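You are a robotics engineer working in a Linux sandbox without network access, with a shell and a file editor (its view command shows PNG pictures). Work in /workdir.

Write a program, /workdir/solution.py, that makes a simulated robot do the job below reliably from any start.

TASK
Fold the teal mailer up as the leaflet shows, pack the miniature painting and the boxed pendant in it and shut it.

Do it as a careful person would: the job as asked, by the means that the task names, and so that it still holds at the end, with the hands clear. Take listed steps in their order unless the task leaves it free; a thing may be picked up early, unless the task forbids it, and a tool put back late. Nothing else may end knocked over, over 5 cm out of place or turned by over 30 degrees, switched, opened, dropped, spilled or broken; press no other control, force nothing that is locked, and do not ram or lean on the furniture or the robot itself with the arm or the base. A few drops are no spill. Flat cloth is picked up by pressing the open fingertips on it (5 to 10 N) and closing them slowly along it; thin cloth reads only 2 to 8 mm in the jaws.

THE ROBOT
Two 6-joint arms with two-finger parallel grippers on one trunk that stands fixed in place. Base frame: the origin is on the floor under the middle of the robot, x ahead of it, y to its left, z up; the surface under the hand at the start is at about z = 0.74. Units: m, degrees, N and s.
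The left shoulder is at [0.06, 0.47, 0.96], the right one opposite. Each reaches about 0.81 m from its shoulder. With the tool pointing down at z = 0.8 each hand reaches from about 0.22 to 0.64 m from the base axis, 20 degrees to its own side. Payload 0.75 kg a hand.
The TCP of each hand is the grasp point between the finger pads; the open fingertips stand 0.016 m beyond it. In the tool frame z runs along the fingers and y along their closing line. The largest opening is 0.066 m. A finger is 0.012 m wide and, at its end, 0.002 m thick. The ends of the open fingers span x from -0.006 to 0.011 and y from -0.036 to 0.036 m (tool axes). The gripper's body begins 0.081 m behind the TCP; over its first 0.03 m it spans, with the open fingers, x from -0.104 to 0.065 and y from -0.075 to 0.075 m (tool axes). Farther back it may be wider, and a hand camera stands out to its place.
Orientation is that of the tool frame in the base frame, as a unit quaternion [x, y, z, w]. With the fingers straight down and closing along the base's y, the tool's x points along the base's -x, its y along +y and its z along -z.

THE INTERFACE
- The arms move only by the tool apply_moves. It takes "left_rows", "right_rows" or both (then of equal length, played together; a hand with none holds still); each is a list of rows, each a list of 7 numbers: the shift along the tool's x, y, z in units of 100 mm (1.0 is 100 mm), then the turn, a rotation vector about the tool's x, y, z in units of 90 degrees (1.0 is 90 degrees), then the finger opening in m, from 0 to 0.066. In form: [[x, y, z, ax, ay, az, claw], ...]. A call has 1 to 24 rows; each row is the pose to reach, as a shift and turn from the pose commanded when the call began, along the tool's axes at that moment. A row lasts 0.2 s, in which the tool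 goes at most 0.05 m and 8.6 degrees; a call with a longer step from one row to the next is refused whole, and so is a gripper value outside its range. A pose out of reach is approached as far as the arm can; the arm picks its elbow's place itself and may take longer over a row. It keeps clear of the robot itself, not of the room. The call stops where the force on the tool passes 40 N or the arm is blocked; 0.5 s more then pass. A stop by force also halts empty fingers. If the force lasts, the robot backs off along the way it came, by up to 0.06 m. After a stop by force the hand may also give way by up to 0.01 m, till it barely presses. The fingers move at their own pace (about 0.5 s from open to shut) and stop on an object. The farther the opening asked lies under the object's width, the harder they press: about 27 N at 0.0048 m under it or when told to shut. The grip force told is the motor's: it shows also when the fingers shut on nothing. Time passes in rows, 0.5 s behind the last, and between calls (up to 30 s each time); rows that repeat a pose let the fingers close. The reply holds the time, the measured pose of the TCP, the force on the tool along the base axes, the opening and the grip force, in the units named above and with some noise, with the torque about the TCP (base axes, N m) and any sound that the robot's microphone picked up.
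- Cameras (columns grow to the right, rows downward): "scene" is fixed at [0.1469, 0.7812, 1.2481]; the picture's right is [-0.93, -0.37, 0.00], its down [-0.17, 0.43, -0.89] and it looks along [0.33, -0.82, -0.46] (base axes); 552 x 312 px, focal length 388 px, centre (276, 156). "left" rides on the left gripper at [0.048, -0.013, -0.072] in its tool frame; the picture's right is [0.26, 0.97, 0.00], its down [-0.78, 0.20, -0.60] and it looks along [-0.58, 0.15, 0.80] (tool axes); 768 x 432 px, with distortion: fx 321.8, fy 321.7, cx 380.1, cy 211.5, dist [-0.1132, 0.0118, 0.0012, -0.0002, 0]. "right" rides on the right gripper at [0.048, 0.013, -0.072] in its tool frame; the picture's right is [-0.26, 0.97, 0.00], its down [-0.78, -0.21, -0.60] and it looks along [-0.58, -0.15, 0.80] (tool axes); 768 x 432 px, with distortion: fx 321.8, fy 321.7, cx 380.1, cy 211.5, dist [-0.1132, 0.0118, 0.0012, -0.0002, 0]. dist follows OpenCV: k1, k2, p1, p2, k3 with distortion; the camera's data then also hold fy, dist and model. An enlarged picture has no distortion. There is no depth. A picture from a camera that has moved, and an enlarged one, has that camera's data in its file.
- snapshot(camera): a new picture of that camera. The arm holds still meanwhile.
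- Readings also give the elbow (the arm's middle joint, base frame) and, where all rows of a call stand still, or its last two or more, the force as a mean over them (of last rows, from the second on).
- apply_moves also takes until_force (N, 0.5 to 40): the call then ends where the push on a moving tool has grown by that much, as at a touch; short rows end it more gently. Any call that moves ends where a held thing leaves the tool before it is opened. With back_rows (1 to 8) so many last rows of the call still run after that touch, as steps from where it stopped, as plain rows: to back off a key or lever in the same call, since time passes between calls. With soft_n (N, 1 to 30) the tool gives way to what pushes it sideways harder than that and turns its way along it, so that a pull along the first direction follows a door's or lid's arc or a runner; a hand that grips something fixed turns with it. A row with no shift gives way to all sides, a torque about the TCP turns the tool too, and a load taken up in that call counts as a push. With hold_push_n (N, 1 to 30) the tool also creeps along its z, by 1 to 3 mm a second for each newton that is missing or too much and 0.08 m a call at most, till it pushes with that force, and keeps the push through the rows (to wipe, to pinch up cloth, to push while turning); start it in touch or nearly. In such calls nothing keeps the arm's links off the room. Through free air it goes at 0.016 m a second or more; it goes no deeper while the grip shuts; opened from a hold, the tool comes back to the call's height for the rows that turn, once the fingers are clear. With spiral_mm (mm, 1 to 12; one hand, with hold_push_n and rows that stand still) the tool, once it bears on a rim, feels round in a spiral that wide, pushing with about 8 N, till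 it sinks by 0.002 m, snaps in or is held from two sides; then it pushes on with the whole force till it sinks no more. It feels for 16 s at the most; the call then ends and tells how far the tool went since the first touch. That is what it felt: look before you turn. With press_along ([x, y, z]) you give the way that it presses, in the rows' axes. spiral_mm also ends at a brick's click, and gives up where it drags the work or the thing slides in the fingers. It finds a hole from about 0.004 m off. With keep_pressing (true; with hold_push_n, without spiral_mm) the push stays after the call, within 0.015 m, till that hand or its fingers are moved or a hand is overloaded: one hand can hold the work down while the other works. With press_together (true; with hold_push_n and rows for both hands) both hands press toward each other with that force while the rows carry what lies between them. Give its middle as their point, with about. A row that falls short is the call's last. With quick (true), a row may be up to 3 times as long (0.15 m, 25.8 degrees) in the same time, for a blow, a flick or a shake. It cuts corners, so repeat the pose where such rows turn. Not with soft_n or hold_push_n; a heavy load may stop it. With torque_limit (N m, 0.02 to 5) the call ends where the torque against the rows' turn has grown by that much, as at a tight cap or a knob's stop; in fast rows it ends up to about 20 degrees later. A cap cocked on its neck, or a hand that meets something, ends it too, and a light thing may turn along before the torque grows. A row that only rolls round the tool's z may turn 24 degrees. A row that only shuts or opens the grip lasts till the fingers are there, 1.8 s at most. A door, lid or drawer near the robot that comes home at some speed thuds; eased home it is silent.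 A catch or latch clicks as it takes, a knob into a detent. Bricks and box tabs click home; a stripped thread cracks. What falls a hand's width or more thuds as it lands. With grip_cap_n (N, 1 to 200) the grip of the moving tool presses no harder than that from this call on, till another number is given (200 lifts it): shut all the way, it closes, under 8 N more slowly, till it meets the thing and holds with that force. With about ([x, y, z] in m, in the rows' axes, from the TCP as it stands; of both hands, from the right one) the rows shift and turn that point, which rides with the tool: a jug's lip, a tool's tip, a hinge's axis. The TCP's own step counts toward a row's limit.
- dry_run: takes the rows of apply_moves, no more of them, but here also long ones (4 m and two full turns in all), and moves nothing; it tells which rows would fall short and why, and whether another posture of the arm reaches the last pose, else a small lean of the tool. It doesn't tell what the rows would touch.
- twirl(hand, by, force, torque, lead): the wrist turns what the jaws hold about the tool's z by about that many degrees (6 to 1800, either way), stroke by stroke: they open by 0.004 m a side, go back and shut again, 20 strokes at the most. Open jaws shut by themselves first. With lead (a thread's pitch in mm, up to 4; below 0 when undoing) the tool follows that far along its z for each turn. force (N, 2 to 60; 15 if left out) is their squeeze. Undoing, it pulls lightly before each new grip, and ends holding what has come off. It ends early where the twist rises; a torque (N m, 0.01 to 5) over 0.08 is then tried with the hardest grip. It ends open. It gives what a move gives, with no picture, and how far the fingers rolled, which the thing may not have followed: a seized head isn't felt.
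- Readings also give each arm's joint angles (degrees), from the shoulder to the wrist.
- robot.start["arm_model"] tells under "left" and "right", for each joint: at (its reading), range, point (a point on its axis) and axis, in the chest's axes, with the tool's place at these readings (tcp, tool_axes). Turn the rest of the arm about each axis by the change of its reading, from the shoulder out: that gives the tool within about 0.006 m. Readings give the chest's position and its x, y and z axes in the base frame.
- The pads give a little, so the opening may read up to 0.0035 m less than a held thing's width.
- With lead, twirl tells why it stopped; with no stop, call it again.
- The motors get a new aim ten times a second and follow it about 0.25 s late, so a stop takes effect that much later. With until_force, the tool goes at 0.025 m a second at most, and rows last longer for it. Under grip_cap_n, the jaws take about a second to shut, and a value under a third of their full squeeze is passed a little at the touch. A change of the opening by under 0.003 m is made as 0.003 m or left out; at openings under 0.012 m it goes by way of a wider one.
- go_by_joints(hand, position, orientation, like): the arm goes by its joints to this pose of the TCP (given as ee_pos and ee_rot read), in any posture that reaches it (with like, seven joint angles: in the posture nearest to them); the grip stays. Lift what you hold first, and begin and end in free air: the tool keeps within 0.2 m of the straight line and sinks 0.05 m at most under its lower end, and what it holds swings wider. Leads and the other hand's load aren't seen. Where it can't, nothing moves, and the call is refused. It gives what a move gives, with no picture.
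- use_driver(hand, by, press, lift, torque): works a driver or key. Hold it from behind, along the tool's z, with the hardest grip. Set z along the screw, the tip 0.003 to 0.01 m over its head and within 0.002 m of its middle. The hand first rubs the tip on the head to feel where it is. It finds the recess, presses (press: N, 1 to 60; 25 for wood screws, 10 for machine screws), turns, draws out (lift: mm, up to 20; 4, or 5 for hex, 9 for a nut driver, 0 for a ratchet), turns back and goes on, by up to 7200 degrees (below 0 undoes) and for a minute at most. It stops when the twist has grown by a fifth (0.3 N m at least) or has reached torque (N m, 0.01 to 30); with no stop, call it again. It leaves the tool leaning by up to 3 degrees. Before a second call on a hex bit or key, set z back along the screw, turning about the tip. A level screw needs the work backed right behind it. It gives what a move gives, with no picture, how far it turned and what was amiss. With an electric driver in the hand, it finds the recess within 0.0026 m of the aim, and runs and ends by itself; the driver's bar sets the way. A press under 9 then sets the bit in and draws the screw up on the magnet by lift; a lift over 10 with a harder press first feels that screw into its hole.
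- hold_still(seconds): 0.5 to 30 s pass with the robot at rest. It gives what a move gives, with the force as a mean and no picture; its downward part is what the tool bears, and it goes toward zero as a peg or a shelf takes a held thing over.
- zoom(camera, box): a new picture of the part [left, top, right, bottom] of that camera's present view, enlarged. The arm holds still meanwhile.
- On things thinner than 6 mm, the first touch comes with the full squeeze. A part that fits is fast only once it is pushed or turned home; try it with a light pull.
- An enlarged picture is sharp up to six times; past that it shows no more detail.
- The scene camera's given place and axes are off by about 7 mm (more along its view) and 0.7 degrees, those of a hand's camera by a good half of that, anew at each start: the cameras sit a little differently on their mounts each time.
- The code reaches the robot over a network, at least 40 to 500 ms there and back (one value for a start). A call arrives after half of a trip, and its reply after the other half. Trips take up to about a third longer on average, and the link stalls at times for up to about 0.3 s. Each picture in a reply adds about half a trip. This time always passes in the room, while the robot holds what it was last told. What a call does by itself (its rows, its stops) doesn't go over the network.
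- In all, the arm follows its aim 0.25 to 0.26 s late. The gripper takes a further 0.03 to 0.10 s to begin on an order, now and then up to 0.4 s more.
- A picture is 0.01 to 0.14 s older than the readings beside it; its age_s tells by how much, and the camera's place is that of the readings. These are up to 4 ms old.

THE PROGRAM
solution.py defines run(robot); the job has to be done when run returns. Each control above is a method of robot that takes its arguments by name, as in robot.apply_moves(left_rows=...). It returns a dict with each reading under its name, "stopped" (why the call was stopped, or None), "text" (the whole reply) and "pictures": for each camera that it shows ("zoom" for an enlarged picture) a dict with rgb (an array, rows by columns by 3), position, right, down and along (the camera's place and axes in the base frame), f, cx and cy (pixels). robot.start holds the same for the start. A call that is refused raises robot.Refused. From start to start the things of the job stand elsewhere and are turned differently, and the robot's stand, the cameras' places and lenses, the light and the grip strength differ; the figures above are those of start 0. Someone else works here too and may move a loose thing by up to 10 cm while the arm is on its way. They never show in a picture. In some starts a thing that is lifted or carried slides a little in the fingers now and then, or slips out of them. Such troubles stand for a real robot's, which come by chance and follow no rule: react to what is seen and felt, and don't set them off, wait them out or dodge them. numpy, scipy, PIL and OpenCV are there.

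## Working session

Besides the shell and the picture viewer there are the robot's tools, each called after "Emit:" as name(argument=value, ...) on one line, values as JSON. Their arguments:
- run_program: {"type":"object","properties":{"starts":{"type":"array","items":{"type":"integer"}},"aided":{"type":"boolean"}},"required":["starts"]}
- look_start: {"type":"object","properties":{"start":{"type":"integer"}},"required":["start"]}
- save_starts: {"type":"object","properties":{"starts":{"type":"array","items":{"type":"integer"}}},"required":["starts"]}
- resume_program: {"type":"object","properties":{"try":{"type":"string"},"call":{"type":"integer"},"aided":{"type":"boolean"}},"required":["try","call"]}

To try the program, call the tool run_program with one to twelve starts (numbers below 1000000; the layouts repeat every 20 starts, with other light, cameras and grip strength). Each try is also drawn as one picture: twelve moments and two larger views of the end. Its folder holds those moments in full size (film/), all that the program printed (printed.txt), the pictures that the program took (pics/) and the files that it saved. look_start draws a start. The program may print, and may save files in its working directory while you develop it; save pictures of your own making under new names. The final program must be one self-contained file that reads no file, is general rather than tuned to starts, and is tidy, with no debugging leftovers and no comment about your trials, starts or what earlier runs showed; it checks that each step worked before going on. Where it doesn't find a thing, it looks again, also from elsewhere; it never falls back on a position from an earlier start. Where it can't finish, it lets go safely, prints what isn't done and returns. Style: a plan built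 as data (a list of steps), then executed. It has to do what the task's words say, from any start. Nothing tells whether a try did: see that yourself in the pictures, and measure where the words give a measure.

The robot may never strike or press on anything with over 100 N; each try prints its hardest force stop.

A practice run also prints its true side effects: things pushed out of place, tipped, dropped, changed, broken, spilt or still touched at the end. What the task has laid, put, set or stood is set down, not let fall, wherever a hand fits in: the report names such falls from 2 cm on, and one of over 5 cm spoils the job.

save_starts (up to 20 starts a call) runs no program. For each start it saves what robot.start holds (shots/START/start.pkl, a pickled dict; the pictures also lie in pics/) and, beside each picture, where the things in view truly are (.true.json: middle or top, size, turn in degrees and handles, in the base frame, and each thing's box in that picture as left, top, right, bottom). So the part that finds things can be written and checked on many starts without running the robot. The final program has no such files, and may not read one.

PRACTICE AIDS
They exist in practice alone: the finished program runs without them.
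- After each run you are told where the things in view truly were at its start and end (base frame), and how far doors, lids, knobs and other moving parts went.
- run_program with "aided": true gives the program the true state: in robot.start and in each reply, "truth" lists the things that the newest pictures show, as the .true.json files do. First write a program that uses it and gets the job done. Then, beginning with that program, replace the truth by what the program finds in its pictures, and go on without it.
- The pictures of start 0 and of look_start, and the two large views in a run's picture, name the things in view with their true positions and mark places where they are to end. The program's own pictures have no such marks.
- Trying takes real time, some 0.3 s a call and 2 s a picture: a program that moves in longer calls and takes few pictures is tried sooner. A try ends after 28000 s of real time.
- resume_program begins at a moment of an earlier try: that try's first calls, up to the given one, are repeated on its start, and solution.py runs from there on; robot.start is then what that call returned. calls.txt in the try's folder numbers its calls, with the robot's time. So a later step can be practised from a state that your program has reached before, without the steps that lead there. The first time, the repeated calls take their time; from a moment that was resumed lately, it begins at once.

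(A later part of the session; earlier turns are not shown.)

```bash
cd /workdir && sed -n 320,592p dev/job.py
```

```text
        for angle, force in ((8, 13), (16, 13), (22, 12.7), (28, 11.8)):
            self.braced(hand, (box.at(swung(FRONT_HINGE, edge, angle)), None, None, box.along(way) * force), speed=0.004)
        self.braced(hand, (box.at(swung(FRONT_HINGE, edge, 20)),), (box.at(32, -120, 12),), speed=0.005)
        self.go(hand, (box.at(32, -120, 50),))
        self.withdraw(hand)

    def fold_front_wall(self):
        hand = self.worker(-self.lead, 'front')
        box, start = hand.box, min(self.mailer['front wall'], 55)
        overlap = min(swung(FRONT_HINGE, (32, -110.3, 0), start)[2] - 3, 7)

        def stop(angle):
            point = (swung(FRONT_HINGE, (32, -110.3, 0), angle) - overlap * Z if angle < 90 else
                     swung(FRONT_HINGE, (32, overlap - 108.4, 0), angle))
            force = 2 if angle == start else np.interp(angle, [45, 60, 90, 150], [6, 5, 4.5, 2])
            return (box.at(point), box.tool(270, np.interp(angle, [60, 90], [4, 0]), np.interp(angle, [45, 100], [0, 20]), -1),
                    np.interp(angle, [80, 110], [OPEN, 0.03]), box.along(force * Y))

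        p, R, *_ = stop(start)
        hand.lead_with(R, box.along(-Y))
        self.fly((hand, box.at(120, -80, 110), R, OPEN))
        self.fly((hand, p + box.along(0, -0.009, 0.04)))
        self.fly((hand, p + box.along(0, -0.009, 0.006)))
        self.go(hand, (p + box.along(0, -0.008, 0),), speed=0.005)
        self.doubt(['front wall'], 83, range(0, 106, 3))
        self.loose |= {'left front ear', 'right front ear'}
        for angle in np.arange(start, 58, 10):
            self.braced(hand, stop(angle), speed=0.005)
        self.track(hand, map(stop, (*range(65, 140, 10), 141, 144)), 0.006, 10)
        self.dwell(9)
        self.braced(hand, *[stop(angle)[:3] for angle in (130, 110, 90, 75)], speed=0.01)
        self.go(hand, (hand.aim() + box.along(0, -0.01, 0.05),))
        self.withdraw(hand)

    def behind_lid(self, box, angle, force=0, overlap=15):
        """The stop at which a finger behind the lid wing's edge holds back wall and lid at this angle."""
        point = (swung(BACK_HINGE, (97, 196.8, 0), angle) - overlap * Z if angle < 90 else
                 swung(BACK_HINGE, (97, 196.8 - overlap, 0), angle))
        R = box.tool(np.interp(angle, [10, 70], [70, 90]), np.interp(angle, [0, 25, 50, 90, 100, 135], [6, 10, 10, 0, 0, 12]),
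                     np.interp(angle, [20, 90], [-12, -25]), 1)
        return (box.at(point), R, np.interp(angle, [105, 130], [OPEN, 0.03]),
                box.along(heading(np.interp(angle, [20, 70], [248, 262]))) * force)

    def reach_behind_lid(self, hand, angle):
        box = hand.box
        p, R, *_ = self.behind_lid(box, angle)
        hand.lead_with(R, box.along(Y))
        self.fly((hand, box.at(200, 60, 130), R, OPEN))
        self.fly((hand, p + box.along(0.05, 0, 0.02)))
        self.fly((hand, p))

    def crease_back_wall(self):
        hand = self.worker(self.lead, 'middle')
        box, edge, way = hand.box, (95, 197.5, -1), heading(248)

        def stop(angle, force):
            sag = min(2.8, 2.1 * (angle / 22) ** 2)     # the lid bows at its hinge
            return box.at(swung(BACK_HINGE, edge, angle) - sag * Y), None, None, box.along(way) * force

        self.fly((hand, box.at(170, 120, 110), box.tool(70, 6, -12, 1), OPEN))
        self.doubt(['back wall'], 3, range(0, 25, 3))
        self.loose.add('lid')
        self.catch(hand, edge[:2], 70, box.tool(70, 6, -12, 1), 8 * way)
        for angle in (8, 16, 22, 28):
            self.braced(hand, stop(angle, 8), speed=0.006)
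        for angle, force in ((32, 7), (16, 4)):
            self.dwell(2)
            self.braced(hand, stop(angle, force), speed=0.006)
        self.braced(hand, (box.at(100, 208, 28),), speed=0.008)
        self.go(hand, (box.at(130, 205, 70),))
        self.withdraw(hand)

    def lift_back_wall(self):
        hand = self.worker(self.lead, 'middle')
        box, overlap = hand.box, np.clip(1000 * (self.mailer.point('lid', 0, 196.8)[2] - TABLE), 2, 15)
        self.fly((hand, box.at(170, 120, 110), box.tool(70, 6, -12, 1), OPEN))
        self.doubt(['back wall'], 30, range(0, 61, 3))
        self.catch(hand, (97, 196.8), 70, box.tool(70, 6, -12, 1), 4 * heading(248))
        for angle in range(15, 80, 10):
            self.braced(hand, self.behind_lid(box, angle, np.interp(angle, [30, 45, 75], [5, 3, 1.5]),
                                              np.interp(angle, [45, 65], [overlap, 15])), speed=0.008)
        self.braced(hand, *[self.behind_lid(box, angle) for angle in (60, 45, 30)], speed=0.015)
        self.go(hand, (hand.aim() + box.along(0.06, 0, 0.03),))
        self.withdraw(hand)

    def fold_back_wall(self):
        hand = self.worker(self.lead, 'wall')
        box, start = hand.box, min(self.mailer['back wall'], 70)
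        self.reach_behind_lid(hand, start - 6)
        self.doubt(['back wall'], 81, range(0, 106, 3))
        self.loose |= {'left back ear', 'right back ear'}
        for angle in (*np.arange(start + 12, 132, 14), 138, 144, 150):
            self.braced(hand, self.behind_lid(box, angle, np.interp(angle, [45, 60, 120, 145], [1, 1.3, 1, 0.5])), speed=0.012)
        self.dwell(12)
        self.braced(hand, *[self.behind_lid(box, angle) for angle in (130, 115, 100, 88, 78)], speed=0.015)
        self.go(hand, (hand.aim() + box.along(0.06, 0, 0.03),))
        self.withdraw(hand)

    def straighten_front_wall(self, side):
        hand = self.worker(side, 'inside')
        box = hand.box
        self.fly((hand, box.at(190, -30, 90), box.lean(-20, 44, -79), 0.0))
        self.fly((hand, box.at(135, -85, 50)))
        self.fly((hand, box.at(76, -82, 28)))
        self.doubt(['front wall'], 84, range(60, 97, 3))
        self.go(hand, (box.at(76, -59, 28), None, None, box.along(2 * Y)), speed=0.006, rest=1)
        self.go(hand, (box.at(76, -80, 28),), (box.at(150, -85, 60),), speed=0.015)
        self.withdraw(hand)

    def straighten_back_wall(self, side):
        hand = self.worker(side, 'inside')
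        box = hand.box
        self.reach_behind_lid(hand, 62)
        self.doubt(['back wall'], 82, range(60, 97, 3))
        self.go(hand, self.behind_lid(box, 78, 0.3), self.behind_lid(box, 92, 0.5), speed=0.012, rest=1)
        self.go(hand, self.behind_lid(box, 75), (self.behind_lid(box, 75)[0] + box.along(0.06, 0, 0.03),), speed=0.02)
        self.withdraw(hand)

    # The ears and the sides

    def fold_ear(self, side, end):
        hand = self.worker(side, 'inside')
        box, name, wall, front = hand.box, f'{hand.name} {end} ear', f'{end} wall', end == 'front'
        sign, slope = -1 if front else 1, self.mailer[wall]
        first, last = np.array([(-20, 44, -79), (3, 43, -160)] if front else [(25, 47, -11), (-25, 49, -117)], float)
        upward, inward = np.array([0, sign * cos(slope), sin(slope)]), np.array([0, -sign * sin(slope), cos(slope)])

        def stop(angle, off=0, force=0):
            out = sin(angle) * X - cos(angle) * inward
            off += np.interp(angle, [0, 40, 80, 152], [8, 5, 4, 6] if front else [6, 4, 4, 6])
            point = [85, 51.5 * sign, 1.5] + 15 * upward + 37 * (cos(angle) * X + sin(angle) * inward) + off * out
            return box.at(point), box.lean(*(first + (last - first) * np.clip(angle / 152, 0, 1))), 0.0, -box.along(out) * force

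        p, R, *_ = stop(-12, 6) if front else stop(-10, 3)
        self.fly((hand, box.at(200, 0, 110), R, 0.0))
        self.fly((hand, p + box.along(0.045, -0.007 if front else 0.002, 0.035)))
        self.fly((hand, p))
        self.doubt([wall], slope - 8, slope + np.arange(-21, 7, 3))
        self.doubt([name], 92, range(-15, 121, 3))
        self.go(hand, stop(0, 0, 1), *[stop(angle, 0, 2) for angle in range(15, 80, 15)], speed=0.008)
        self.go(hand, *[stop(angle, 0, 1.8) for angle in (90, 105, 120, 135, 150, 154)], speed=0.008)
        self.dwell(6)
        self.go(hand, *[stop(angle, 2) for angle in (130, 110, 90)], stop(80, 5), (box.at(150, 10 * sign, 70),), speed=0.015)
        self.watch_side(hand)

    def crease_side(self, side):
        hand = self.worker(side, 'inside')
        box, edge, way = hand.box, (211, -26, -1), heading(182)
        self.fly((hand, box.at(215, -20, 100), box.tool(0, 7, -6, -1), OPEN))
        self.doubt(side_hinges(hand)[1:], 8, np.arange(0, 25, 1.5))
        self.catch(hand, edge[:2], 0, box.tool(0, 7, -6, -1), 9 * way)
        for angle in (10, 20, 30, 40, 50):
            push = box.along(way) * np.interp(angle, [25, 50], [9, 5])
            self.braced(hand, (box.at(swung(INNER_HINGE, edge, angle)), None, None, push), speed=0.005)
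        self.braced(hand, (box.at(swung(INNER_HINGE, edge, 30)), None, None, box.along(way)), (box.at(222, -26, 25),),
                    (box.at(235, -26, 60),), speed=0.01)
        self.watch_side(hand)

    def roll_side(self, side):
        """Raise the outer wall, roll the inner wall over the ears and pinch it home."""
        hand = self.hands[side]
        box, (outer, top, inner) = hand.box, side_hinges(hand)
        rolled, half_rolled = self.is_rolled(side), self.mailer[top] + self.mailer[inner] > 70
        self.clicks_before.setdefault(side, self.clicks)

        def tool(lean):
            return box.tool(0, lean, np.interp(lean, [5, 30], [-23, -3]), -1)

        def stop(angle, radius, lean, force, gap=None):
            out, over = np.array([cos(angle), 0, sin(angle)]), np.clip(angle - 30, angle / 3, 90)
            point = swung(((88.3, -4, 60.4), -Y), (88.3, -4, 67.4), over) + radius * np.cross(out, Y) + 2.5 * out
            return box.at(point), tool(lean), gap or min(OPEN, (90.5 - point[0]) / cos(lean) / 1000), -box.along(out) * force

        if not rolled:
            self.worker(side, 'inside')
        self.doubt([outer, top, inner], (90, 89, 89), SIDE_ANGLES)
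        if rolled:
            self.release()
            self.fly((hand, box.at(85, -25, 90), tool(0), 0.04))
            self.go(hand, (box.at(85, -8, 45),), (box.at(85, -4, 14),), speed=0.015)
        else:
            if not half_rolled:
                self.scoop_side(hand)
                first = [(35, 9, 36, 5, 0.012), (50, 7, 33, 8, 0.018), (70, 7, 28, 9, 0.024), (90, 10, 24, 9), (105, 13, 21, 8)]
            else:
                hand.lead_with(tool(35), box.along(X))
                self.fly((hand, box.at(190, -4, 70), tool(35), OPEN))
                self.go(hand, (box.at(150, -4, 30),), (box.at(120, -4, 34),), (box.at(91, -4, 36), None, None, box.along(-2 * X)), speed=0.008)
                hand.finger, first = -hand.finger, [(90, 4, 22, 8), (100, 5, 20, 18), (110, 9, 19, 12)]
            for row in (*first, (118, 17, 18, 6), (133, 30, 12, 3.5)):
                self.braced(hand, stop(*row), speed=0.006)
            self.release()
            for row in ((145, 42, 6, 2), (152, 50, 1, 1)):
                self.go(hand, stop(*row), speed=0.006)
        self.seat_side(hand, tool(0))
        if self.is_rolled(side):
            self.press_side(hand)

    def scoop_side(self, hand):
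        box = hand.box
        hand.lead_with(box.tool(0, 0, -5, -1), box.along(-X))
        self.fly((hand, box.at(240, -4, 60), box.tool(0, 36, -5, -1), 0.0))
        self.fly((hand, box.at(230, -4, 16)))
        self.fly((hand, box.at(224, -4, 6)))
        self.braced(hand, (box.at(207, -4, 6), None, None, box.along(-X)), speed=0.005)
        for angle, radius, lean in ((10, 116, 38), (20, 113, 42), (40, 110, 45), (60, 104, 45), (75, 92, 42), (88, 80, 38)):
            self.braced(hand, (box.at(swung(SIDE_HINGE, (88.3 + radius, -4, -1), angle)), box.tool(0, lean, -5, -1), 0.0,
                               box.along(-2, 0, 0.6)), speed=0.01)

    def seat_side(self, hand, R):
        """Pinch the double wall shut and slide the grip down, which draws the tab into its slot."""
        box, clicks = hand.box, self.clicks
        hand.lead_with(R, box.along(X))
        for height in (11, 10, 9, 9, 9, 9):
            self.go(hand, (box.at(90, -4, height), R, 0.0), rest=3)
            if hand.opening < 0.012:
                break
            self.go(hand, (None, None, hand.opening + 0.004), rest=1)
        else:
            raise Trouble(f'the {hand.name} inner wall is jammed')
        for grip, push in ((9, 10), (12, 17)):
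            if self.clicks == clicks:
                lower = np.maximum(hand.tip() - 0.006 * Z, [-1, -1, TABLE + 0.008])
                self.go(hand, (lower, None, None, -push * Z), speed=0.002, rest=3, grip_cap_n=grip)
        self.go(hand, (None,))
        hand.finger, hand.gap, hand.goal = 0, 0.009, (hand.pose()[0], R)
        self.go(hand, (None, None, 0.02), (None, None, OPEN), rest=3, grip_cap_n=200)
        self.go(hand, (box.at(92, -6, 45),), (box.at(98, -15, 110),), speed=0.012)
        self.watch_side(hand)

    def press_side(self, hand):
        box = hand.box
        self.fly((hand, box.at(110, -30, 100), box.tool(90, -22, 0, -1), 0.0))
        self.fly((hand, box.at(83, -5, 76)))
        self.go(hand, (box.at(83, -4, 64),), speed=0.004)
        self.go(hand, (None, None, None, -16 * Z), rest=2)
        self.go(hand, (None,), (box.at(86, -20, 85),), (box.at(120, -40, 110),))
        self.withdraw(hand)

    def is_rolled(self, side):
        self.look()
        outer, top, inner = side_hinges(self.hands[side])
        return self.mailer[outer] > 76 and self.mailer[top] + self.mailer[inner] > 116

    def is_locked(self, side):
        """Whether the side stands rolled and its tab was heard to click."""
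        if not self.is_rolled(side) or self.clicks <= self.clicks_before.get(side, np.inf):
            return False
        fixed = [*side_hinges(self.hands[side]), *(f'{HAND_OF[side]} {end} ear' for end in ('front', 'back'))]
        self.mailer.bend(fixed, [90, 92, 87, 89, 89])
        self.loose -= set(fixed)
        return True

    # The contents and the lid

    def fold_wing(self, side):
        """Sweep the wing round with one finger, then pinch it against the lid, so that it stays square."""
        hand = self.worker(side, 'box')
        box, name = hand.box, f'{hand.name} lid wing'
        lid, R = box.local(self.mailer.point('lid', 0, 162))[1] - 1.5, box.tool(90, 0, -72, 1)

        def stop(angle):
            out = np.array([sin(angle), cos(angle), 0])
            give = np.interp(angle, [0, 15, 20, 60, 90, 120], [4, -4.5, -4.5, -0.8, 0, 2])
            point = np.array([77.2 + 44 * cos(angle), lid + give - 44 * sin(angle), 112]) + 1.5 * out
            gap = min(OPEN, (lid + np.interp(angle, [90, 120], [25, 4]) - point[1]) / 1000)
            return box.at(point), R, gap, -3 * box.along(out * [1, angle < 90, 1])

        angles = [angle for angle in (0, 15, 35, 55, 75, 95, 115, 135) if angle > min(self.mailer[name], 80) - 25]
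        first = box.at(119, lid + 14, 112) if angles[0] == 0 else stop(angles[0])[0]
        hand.lead_with(R, box.along(-Y))
        self.fly((hand, first + box.along(0.05, 0, 0.013), R, OPEN))
        self.fly((hand, first))
```

```bash
cd /workdir && cat dev/bench.py
```

```text
ARM_SPREAD = np.r_[np.radians([2, 1, 1, 3.5, 2, 2]), np.repeat([0.004, 0.005, 0.004, 0.007], 3)]
SCENE_SPREAD = np.r_[np.full(12, 1e-4), np.repeat([0.008, 0.012], 3)]
# For the right hand: fingertip (x, distance to its side, height), the camera's heading, where to and how far it leans.
SURVEY_POSES = [((0.32, 0.14, 0.17), 15, 270, 0), ((0.32, 0.15, 0.10), 0, 270, 45), ((0.35, 0.19, 0.10), 75, 345, 45),
                ((0.42, 0.19, 0.14), 165, 180, 45), ((0.46, 0.23, 0.17), 195, 255, 45)]
LOOKOUTS = [(0.32, 0.20, 0.17), (0.28, 0.21, 0.12), (0.38, 0.24, 0.20)]
SIDE_LOOKOUT = (0.32, 0.26, 0.17)
ITEM_LOOKOUTS = [(0.30, 0.28, 0.20), (0.30, 0.42, 0.20), (0.42, 0.34, 0.20)]
ALL_OVER = list(product((0.3, 0.48), (-0.45, -0.27, -0.09, 0.09, 0.27, 0.45)))
REACHING_IN = (270, 19, 90)
# Ways to keep the mailer in place with one hand: its lean, its opening, how hard it presses down, and its way to the
# spot, which is the last point.
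HOLDS = {'front': ((49, 36, 175), 0.0, 22, [(100, 0, 110), (6, 22, 60), (6, 22, 12), (6, 22, 3)]),
         'middle': ((-40, 4, 56), 0.0, 22, [(120, -10, 120), (2, -4, 80), (2, -4, 12), (2, -4, 3)]),
         'wall': ((12, 39, 137), 0.0, 22, [(160, -15, 120), (122, -12, 50), (122, -12, 12), (122, -12, 3)]),
         'inside': ((-35, 10, 89), 0.0, 22, [(190, -15, 130), (56, -14, 90), (46, -10, 12), (46, -10, 3)]),
         'box': ((270, 17, 90), 0.05, 22, [(130, -40, 150), (9, -24, 90), (9, -3, 12), (9, 0, 3)]),
         'behind': ((30, 62, 108), 0.0, 0, [(170, 70, 100), (100, 85, 55), (8, 70, 45), (8, 56, 45)])}
CELL, CORNER = 0.004, np.array([0.1, -0.62])


def beside(hand, x, y, z):
    return np.array([x, -hand.side * y, TABLE + z])


def leaning(camera, toward, by):
    """Tool axes: fingers down, the camera at this heading, then the whole leant over."""
    return turn(heading(toward + 90), by) @ yawed(camera) @ np.diag([1, -1, -1.0])


def facing(tip, target):
    """Tool axes at which the camera sees the target clear of the fingers."""
    back = tip - target
    toward = np.degrees(np.arctan2(back[1], back[0]))
    return leaning(toward, toward, np.degrees(np.arccos(unit(back)[2])) - 6)


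class Frame:
    """The mailer's axes for one hand, in mm and degrees: x toward that hand's side, y toward the lid."""

    def __init__(self, mailer, side):
        self.mailer, self.side = mailer, side

    @property
    def axes(self):
        return yawed(self.mailer.yaw) * [self.side, 1, 1]

    def along(self, *vector):
        return self.axes @ np.ravel(vector)

    def at(self, *point):
        return self.mailer.centre + self.along(*point) / 1000

    def local(self, point):
        return self.axes.T @ (point - self.mailer.centre) * 1000

    def lean(self, toward, by, camera):
        return self.axes @ leaning(camera, toward, by) * [1, self.side, 1]

    def tool(self, line, back, aside, camera):
        """Closing along this heading, leant back toward it and aside (+90), the camera on that side (1) or not (-1)."""
        return (self.axes @ yawed(line) @ turn([0, 1, 0], back) @ turn([1, 0, 0], -aside) @ leaning(90 * camera, 0, 0)
                * [1, self.side, 1])


class Bench(Arms):
    """The arms, and what the cameras tell of the things before them."""

    def __init__(self, robot):
        super().__init__(robot)
        self.mailer = Thing('mailer', teal, 3, mailer_parts(), cut=True)
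        self.items = {item.name: item for item in (Item('miniature painting', purple, 51, 76, 17),
                                                   Item('boxed pendant', pink, 52, 52, 18))}
        for hand in self.hands.values():
            hand.box = Frame(self.mailer, hand.side)
        self.scene_trim = np.zeros(18)
        self.overview = View(robot.start['pictures']['scene'], self.scene_trim)
        self.holder = self.holding = None   # the hand that pins the mailer, and how
        self.watching = set()   # hands that wait at a lookout
        self.loose = set()      # hinges that may drift
        self.doubts = {}        # hinges that have been worked: the angles that they may now have
        self.fresh = False      # whether nothing has moved since the last look

    def play(self, paths, **options):
        self.watching -= set(paths)
        self.fresh = False
        super().play(paths, **options)

    def withdraw(self, *hands, lookout=LOOKOUTS[0], target=None):
        target = self.mailer.centre * [1, 0.5, 1] + [0.02, 0, 0.03] if target is None else target
        moves = []
        for hand in hands:
            hand.finger, hand.squeeze = 0, 0.0
            tip = beside(hand, *lookout)
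            moves.append((hand, tip, facing(tip, target), OPEN))
        if moves:
            self.fly(*moves)
        self.watching |= set(hands)

    def watch_side(self, hand):
        self.withdraw(hand, lookout=SIDE_LOOKOUT, target=hand.box.at(130, 0, 0))

    def release(self):
        hand, self.holder = self.holder, None
        if hand:
            self.go(hand, (None,), *[(hand.box.at(point),) for point in HOLDS[self.holding][3][2::-1]])
            self.withdraw(hand)

    def hand_view(self, hand):
        return View(self.take(self.robot.snapshot(camera=hand.name))['pictures'][hand.name], hand.trim, hand)

    def scene_view(self, thing, margin):
        """The scene camera's picture, enlarged round this thing."""
        uv = self.overview.pixels(thing.placed(thing.rims))
        pad = margin * self.overview.f / np.linalg.norm(thing.centre - self.overview.place)
        size = np.array(self.overview.rgb.shape[:0:-1])
        low = np.clip(uv.min(0) - pad, 0, size - 50)
        box = [int(v) for v in (*low, *np.clip(uv.max(0) + pad, low + 50, size))]
        return View(self.take(self.robot.zoom(camera='scene', box=box))['pictures']['zoom'], self.scene_trim)

    def find_blank(self, views):
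        """Try the blank turned every way, and keep the pose that the first picture bears out best."""
        blank, found = self.mailer, []
        for yaw in range(-270, 90, 45):
            blank.state[:] = 0
            blank.state[:3] = 0.4, 0, np.radians(yaw)
            blank.search(views, 0.24, 0.03, 15, 15)
            blank.search(views[:1], 0.048, 0.008, 18, 3)
            blank.fit(views[:1], self.spread(), (10, 5, 3))
            good, tried = blank.evidence(views[:1])
            found.append((good / max(tried, 100), *blank.state))
            views[0].settle(0)
        share, *blank.state[:] = max(found)
        blank.state[2] = (blank.state[2] + 1.5 * np.pi) % (2 * np.pi) - 1.5 * np.pi
        return share > 0.65

    def calibrate(self, views):
        """Learn the arms' and cameras' errors from pictures of the flat blank; tell whether they all agree."""
        blank, known = self.mailer, self.mailer.state.copy()
        trims = [(hand.trim, ARM_SPREAD) for hand in self.hands.values()] + [(self.scene_trim, SCENE_SPREAD)]

        def agrees(view):
            good, tried = blank.evidence([view])
            return good > 0.7 * tried > 30

        for view in views:
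            blank.search([view], 0.056, 0.008, 12, 3)
            angle, seen_at = known[2] - blank.state[2], blank.centre
            blank.state[:] = known
            view.slip[:] = *(blank.centre + rot_z(angle) @ (view.place - seen_at) - view.place), 0, 0, angle
            view.settle()
            blank.fit([view], np.full(len(known), 1e-4), (30, 20, 12, 6, 3), (0.03, 4))
        clear = [view for view in views if agrees(view)]
        if len(clear) < 7:
            return False
        blank.fit(clear, self.spread(), (4, 4), (0.005, 1), trims)
        blank.fit(clear, self.spread(), (4, 3), (0.0005, 0.15), trims)
        for view in views:
            view.settle(None if view in clear else 0)
        blank.fit(views, self.spread(), (8, 4, 3), (0.0005, 0.15), trims)
        self.overview.settle(0)
        sound = [view.side for view in views if agrees(view) and np.linalg.norm(view.slip[:3]) < 0.003]
        return 0 in sound and min(sound.count(side) for side in HAND_OF) >= 4

    def map_table(self, views):
        """Find the table's near edge, and for each place on it how far the bare top goes on."""
        grid = np.dstack([*(np.mgrid[:175, :310] * CELL + CORNER[:, None, None]), np.full((175, 310), TABLE)])
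        covered = np.zeros(grid.shape[:2], np.uint8)
        for thing in (self.mailer, *self.items.values()):
            for part in range(len(thing.names)):
                cells = (thing.placed(thing.rims[thing.rims[:, 0] == part])[:, 1::-1] - CORNER[::-1]) / CELL
                cv2.fillConvexPoly(covered, cv2.convexHull(np.int32(cells.round())), 1)
        covered = covered > 0
        near = ~covered & (np.linalg.norm(grid - self.mailer.centre - [0.05, 0, 0], axis=2) < 0.25)
        bare, seen = 0, 1e-6
        for view in views:
            uv = view.pixels(grid)
            r, g, b = (sample(channel, uv) for channel in view.rgb)
            shown = sample(1 - np.float32(view.machine), uv) > 0.99
            if (shown & near).sum() > 300:
                warmth = (r - b) / (r + g + b + 1)
                weight = shown / ((grid - view.place) ** 2).sum(2)
                bare, seen = bare + weight * (warmth > 0.55 * np.median(warmth[shown & near])), seen + weight
        blocked = cv2.morphologyEx(np.uint8((bare < 0.45 * seen) & ~covered), cv2.MORPH_OPEN, disc(15))
        _, labels, stats, _ = cv2.connectedComponentsWithStats(blocked)
        blocked = (labels > 0) & (stats[labels, cv2.CC_STAT_AREA] > 300)
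        self.edge = CORNER[0] + CELL * np.median(blocked[:, 80:230].argmin(0))
        blocked[grid[..., 0] < self.edge + 0.05] = False
        self.room = cv2.distanceTransform(np.uint8(~blocked), cv2.DIST_L2, 5) * CELL

    def room_at(self, points):
        return sample(self.room, ((points[..., :2] - CORNER) / CELL)[..., ::-1])

    def spread(self):
        return np.r_[0.02, 0.02, 0.1, [0.07 if name in self.loose else 0.003 for name in self.mailer.names[1:]]]

    def doubt(self, hinges, expected, options):
        """Note that these hinges are about to be worked, and at which angles they may end."""
        self.mailer.bend(hinges, expected)
        self.doubts[tuple(hinges)] = options
        self.loose |= set(hinges)

    def read_mailer(self, views):
        """Bring the mailer's state into line with these pictures, if they show it."""
        mailer, before, slip = self.mailer, self.mailer.state.copy(), (0.001, 0.2)
        open_hinges = [name for hinges in self.doubts for name in hinges]
        sure = ~mailer.carried(open_hinges)
        tipped = [mailer.names.index('back wall')] * bool(5 < mailer['back wall'] < 60)    # the lid outweighs the base
        for search, mailer.lying in product((None, (0.024, 0.004, 8, 2), (0.13, 0.01, 40, 5)), (0, *tipped)):
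            if search:
                mailer.search(views, *search)
            mailer.fit(views, self.spread(), (12, 6, 3), slip, only=sure)
            good, tried = mailer.evidence(views, sure)
            if good > 0.6 * tried > 25:
                break
            mailer.state[:], mailer.lying = before, 0
            for view in views:
                view.settle(0)
        else:
            return False
        for hinges in sorted(self.doubts, key=lambda names: mailer.names.index(names[0])):
            open_hinges = [name for name in open_hinges if name not in hinges]
            mailer.scan(views, hinges, self.doubts[hinges], mailer.carried(hinges) & ~mailer.carried(open_hinges))
        mailer.fit(views, self.spread(), (6, 3), slip)
        self.doubts, mailer.lying = {}, 0
        return True

    def look(self):
        """Find the mailer and its angles anew, from other lookouts too if need be."""
        for again, lookout in enumerate(LOOKOUTS):
            if self.fresh:
                return
            watchers = [hand for hand in self.hands.values() if hand in self.watching]
            if again:
                self.withdraw(*watchers, lookout=lookout)
            views = [self.scene_view(self.mailer, 0.12 if again else 0.04), *map(self.hand_view, watchers)]
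            self.fresh = self.read_mailer(views)
        if not self.fresh:
            raise Trouble('the mailer cannot be made out')

    def is_inside(self, item):
        return (abs(self.hands[1].box.local(item.centre)[:2]) < [85, 52]).all()

    def read_item(self, item, views, reach, spots=()):
        """Find the item where it was, or within this reach of there or of these spots, on the table or in the mailer."""
        best = before = 0.6, item.state.copy(), item.floor
        for spot in (None, before[1][:2], *spots):
            if spot is not None:
                item.state[:2] = spot
                item.search(views, reach, 0.012, item.symmetry / 2, 30)
                item.search(views, 0.012, 0.003, 24, 6)
            item.floor = TABLE + self.mailer.thickness * self.is_inside(item)
            for radii in ((32, 16, 8), (8, 4)):
                item.fit(views, [0.01, 0.01, 0.2], radii, (0.001, 0.2))
                good, tried = item.evidence(views, radius=4)
                for view in views:
                    view.settle(0)
            share = good / max(tried, 50) * min(1, item.cover(views) + 0.3)
            alone = all(np.linalg.norm(item.centre - other.centre) > 0.035 for other in self.items.values() if other is not item)
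            if alone and share > best[0]:
                best = share, item.state.copy(), item.floor
            item.state[:] = before[1]
        _, item.state[:], item.floor = best
        return best is not before

    def find(self, item):
        """Look for the item where it was, then all over the table from several places, then in the mailer."""
        before = item.state.copy()
        if self.read_item(item, [self.scene_view(item, 0.12)], 0.12):
            if np.linalg.norm(item.state[:2] - before[:2]) < 0.02:
                item.state[:] = before
            return
        self.release()
        views, free = [], list(self.hands.values())
        for place in ITEM_LOOKOUTS:
            self.fly(*[(hand, beside(hand, *place), leaning(180, 0, 0), OPEN) for hand in free])
            views += map(self.hand_view, free)
            found = self.read_item(item, views, 0.096, ALL_OVER)
            if found:
                break
        self.withdraw(*free)
        if not found and self.mailer['back wall'] > 45:
            self.fly((free[0], free[0].box.at(125, -60, 120), free[0].box.lean(*REACHING_IN)))
            found = self.peek(free[0], item)
        if not found:
            raise Trouble(f'the {item.name} cannot be found')

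    def peek(self, hand, item):
        """Look into the mailer from above; tell whether the item is there."""
        self.fly((hand, hand.box.at(15, -24, 116), hand.box.lean(*REACHING_IN), OPEN))
        if not self.is_inside(item):
            item.state[:2] = self.mailer.state[:2]
        found = self.read_item(item, [self.hand_view(hand)], 0.06)
        self.fly((hand, hand.box.at(100, -50, 140)))
        self.withdraw(hand)
        return found
```

```bash
cd /workdir && cat dev/core.py
```

```text
"""Folds a roll-end mailer, packs two things in it and shuts it, with two soft arms and three cameras."""
import re
from collections import namedtuple
from contextlib import suppress
from itertools import cycle, product

import cv2
import numpy as np
from scipy.spatial.transform import Rotation as Rot

TABLE = 0.74
SIDE = {'left': -1, 'right': 1}
HAND_OF = {-1: 'left', 1: 'right'}
UPPER, FORE, WRIST, KINK = 0.30585, 0.3, 0.19973, np.radians(11.226)
TIP = np.array([0.0025, 0, 0.016])
STIFFNESS = np.array([70, 280, 350, 50, 100, 20.0])
OPEN = 0.066


class Trouble(Exception):
    """A step cannot go on as planned."""


def turn(axis, deg):
    axis = np.array(axis, float)
    return Rot.from_rotvec(axis / np.linalg.norm(axis) * np.radians(deg)).as_matrix()


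def rot_z(a):
    c, s = np.cos(a), np.sin(a)
    return np.array([[c, -s, 0], [s, c, 0], [0, 0, 1.0]])


def rot_y(a):
    c, s = np.cos(a), np.sin(a)
    return np.array([[c, 0, s], [0, 1.0, 0], [-s, 0, c]])


def yawed(deg):
    return rot_z(np.radians(deg))


def heading(deg):
    return yawed(deg)[:, 0]


def cos(deg):
    return np.cos(np.radians(deg))


def sin(deg):
    return np.sin(np.radians(deg))


def shoulder(side):
    return np.array([0.06, -0.47 * side, 0.96])


def rotation(vector):
    return cv2.Rodrigues(np.array(vector, float))[0]


def chain(side, q, trim=np.zeros(12)):
    """TCP place and axes, and a point and direction for each joint's axis.

    An arm's trim holds six joint offsets, its base's shift and turn, and its camera's shift and turn."""
    q = q + trim[:6]
    s, A = shoulder(side) + trim[6:9], rotation(trim[9:12]) @ rot_z(q[0])
    elbow = s + A @ rot_y(q[1] + KINK)[:, 2] * UPPER
    B = A @ rot_y(q[1] + q[2])
    wrist = elbow + B[:, 2] * FORE
    C = B @ rot_z(q[3])
    R = C @ rot_y(q[4]) @ rot_z(q[5])
    return (wrist + R[:, 2] * WRIST, R, np.array([s, s, elbow, wrist, wrist, wrist]),
            np.array([A[:, 2], A[:, 1], A[:, 1], B[:, 2], C[:, 1], R[:, 2]]))


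def forward(side, q, trim=np.zeros(12)):
    return chain(side, q, trim)[:2]


def inverse(side, p, R, trim=np.zeros(12)):
    base = rotation(trim[9:12])
    w, R = base.T @ (p - R[:, 2] * WRIST - shoulder(side) - trim[6:9]), base.T @ R
    c = (w @ w - UPPER ** 2 - FORE ** 2) / (2 * UPPER * FORE)
    if c > 0.995:
        raise Trouble(f'the {HAND_OF[side]} hand cannot reach {p.round(3)}')
    bend = np.arccos(c)
    q0 = np.arctan2(w[1], w[0])
    q1 = np.arctan2(np.hypot(w[0], w[1]), w[2]) - np.arctan2(FORE * np.sin(bend), UPPER + FORE * c) - KINK
    M = (rot_z(q0) @ rot_y(q1 + bend + KINK)).T @ R
    return np.array([q0, q1, bend + KINK, np.arctan2(M[1, 2], M[0, 2]),
                     np.arccos(np.clip(M[2, 2], -1, 1)), np.arctan2(M[2, 1], -M[2, 0])]) - trim[:6]


def friction_lag(q, way):
    """How far each joint trails its command, by the way (-1 to 1) it last moved."""
    load = 0.7 * np.sin(q[1] + KINK) + 0.3 * np.sin(q[1] + q[2])
    rising = np.array([.2, np.interp(load, [.4, .65, .8, .9], [.45, .3, .12, -.25]),
                       np.interp(load, [.4, .65, .85], [.4, .5, 1]), .25, .25, .3])
    falling = np.array([-.2, np.interp(load, [.37, .62, .71, .85], [-.52, -1.05, -1.4, -2]),
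                        np.interp(load, [.4, .65, .8, .9], [-.5, -.35, -.15, .15]), -.25, -.3, -.3])
    return np.radians((rising + falling) / 2 + (rising - falling) / 2 * way)


class Hand:
    """One soft arm. Goals are true fingertip poses; commands allow for joint offsets, friction and load."""

    def __init__(self, side):
        self.side, self.name = side, HAND_OF[side]
        self.trim = np.zeros(18)
        self.way = np.zeros(6)
        self.finger = 0         # the fingertip that goals refer to: -1 or 1 along tool y, 0 for their middle
        self.squeeze = 0.0      # how far the asked opening lies under the expected one
        self.gap = OPEN
        self.load = None        # the thing that it carries

    def read(self, reply):
        R = Rot.from_quat(reply[self.name + '_ee_rot']).as_matrix()
        self.q = inverse(self.side, np.array(reply[self.name + '_ee_pos']), R)
        self.opening = reply[self.name + '_finger_gap']

    def restart(self, command):
        """Take the measured pose as the goal."""
        self.goal, self.push, self.command = self.pose(), np.zeros(3), command

    def pose(self):
        return forward(self.side, self.q, self.trim)

    def joints(self, p, R):
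        return inverse(self.side, p, R, self.trim)

    def lead_with(self, R, way):
        """Refer goals to the fingertip that lies this way at these axes."""
        self.finger = int(np.sign(R[:, 1] @ way))

    def lever(self, gap=None):
        return TIP + [0, self.finger * (self.gap if gap is None else gap) / 2, 0]

    def tip(self):
        p, R = self.pose()
        return p + R @ self.lever()

    def aim(self):
        p, R = self.goal
        return p + R @ self.lever()

    def jacobian(self, q):
        p, R, points, axes = chain(self.side, q)
        return np.cross(axes, p + R @ self.lever() - points)

    def missing_push(self):
        """The further force that would bring the fingertip to its goal."""
        J = self.jacobian(self.q)
        return np.linalg.solve(J.T @ (J / STIFFNESS[:, None]), self.aim() - self.tip())

    def path(self, stops, speed=0.03, spin=6, rest=0):
        """Rows (tip, axes, gap, push) through stops given alike; None keeps a value, but drops a push."""
        last, rows = (self.aim(), self.goal[1], self.gap, self.push), []
        for stop in stops:
            p0, R0, gap0, push0 = last
            p, R, gap, push = (list(stop) + [None] * 3)[:4]
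            last = p, R, gap, push = (p0 if p is None else np.array(p, float), R0 if R is None else R,
                                      gap0 if gap is None else gap, np.zeros(3) if push is None else np.array(push, float))
            twist = Rot.from_matrix(R0.T @ R).as_rotvec()
            n = max(1, int(np.ceil(max(np.linalg.norm(p - p0) / speed, np.degrees(np.linalg.norm(twist)) / spin,
                                       np.linalg.norm((push - push0) * [1, 1, .25]) / 1.3))))
            rows += [(p0 + (p - p0) * t, R0 @ rotation(twist * t), gap0 + (gap - gap0) * t,
                      push0 + (push - push0) * t) for t in np.arange(1, n + 1) / n]
        return rows + rows[-1:] * rest

    def swing(self, p=None, R=None, gap=None):
        """Like path, through free air, turning the way that the joints allow."""
        p0 = self.aim()
        p, R, gap = p0 if p is None else p, self.goal[1] if R is None else R, self.gap if gap is None else gap
        qa, qb = self.joints(*self.goal), self.joints(p - R @ self.lever(gap), R)
        n = 1 + int(max(np.degrees(np.abs(qb - qa)[[0, 3, 4, 5]]).max() / 6, np.linalg.norm(p - p0) / 0.03))
        return self.path([(p0 + (p - p0) * t, forward(self.side, qa + (qb - qa) * t, self.trim)[1],
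                           self.gap + (gap - self.gap) * t) for t in np.arange(1, n + 1) / n], 0.035, 7)

    def states(self, rows):
        out, way = [], self.way
        before = self.joints(*self.goal)
        for p, R, gap, push in rows:
            goal = (p - R @ self.lever(gap), R)
            q = self.joints(*goal)
            way, before = np.clip(way + np.degrees(q - before) / 0.15, -1, 1), q
            out.append((q + friction_lag(q, way) + self.jacobian(q) @ push / STIFFNESS, gap, way, goal, push))
        return out

    def rows(self, states):
        origin, axes = forward(self.side, self.command)
        out = []
        for command, gap, *_ in states:
            p, R = forward(self.side, command)
            out.append([*map(float, axes.T @ (p - origin) * 10),
                        *map(float, Rot.from_matrix(axes.T @ R).as_rotvec() / (np.pi / 2)),
                        float(np.clip(gap - self.squeeze, 0, OPEN))])
        return out


class Arms:
    """Plays fingertip paths on one hand or both."""

    def __init__(self, robot):
        self.robot = robot
        self.hands = {side: Hand(side) for side in HAND_OF}
        self.clicks = 0
        self.take(robot.start)
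        for hand in self.hands.values():
            hand.restart(hand.q)

    def take(self, reply):
        self.clicks += len(re.findall(r'^heard:.*click', reply.get('text', ''), re.M))
        for hand in self.hands.values():
            if hand.name + '_ee_pos' in reply:
                hand.read(reply)
        return reply

    def dwell(self, seconds):
        self.take(self.robot.hold_still(seconds=seconds))

    def play(self, paths, **options):
        n = max(map(len, paths.values()))
        states = {hand: hand.states(rows + rows[-1:] * (n - len(rows))) for hand, rows in paths.items()}
        i = stops = 0
        while i < n:
            rows = {hand.name + '_rows': hand.rows(s[i:i + 24]) for hand, s in states.items()}
            reply = self.take(self.robot.apply_moves(**rows, **options))
            why = str(reply['stopped'] or '')
            i = min(n, i + (int(re.search(r'row (\d+)', why)[1]) if 'left the tool' in why else 24))
            for hand, s in states.items():
                hand.command, hand.gap, hand.way, hand.goal, hand.push = s[i - 1]
                if why:
                    hand.command = hand.q
                if hand.load and hand.opening < hand.load.width - 0.01:
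                    hand.load.state[:2] = hand.tip()[:2]
                    why, hand.load = f'the {hand.load.name} slipped out of the fingers', None
            if why and 'left the tool' not in why or 'out of reach' in reply['text']:
                for hand in self.hands.values():
                    if why and hand in states or re.search(rf'{hand.name} hand(\)| out of reach)', reply['text']):
                        hand.restart(hand.q)
                raise Trouble(why or 'a pose was out of reach')
            i -= bool(why) and i == n and stops < 3
            stops += bool(why)

    def go(self, hand, *stops, speed=0.03, spin=6, rest=0, **options):
        self.play({hand: hand.path(stops, speed, spin, rest)}, **options)

    def fly(self, *moves):
        """Each move is (hand, tip, axes, gap), through free air; what the hand trails by is then allowed for."""
        self.play({hand: hand.swing(*target) for hand, *target in moves})
        for hand, *_ in moves:
            hand.command = hand.command + 0.7 * (hand.q + friction_lag(hand.q, hand.way) - hand.command)
```

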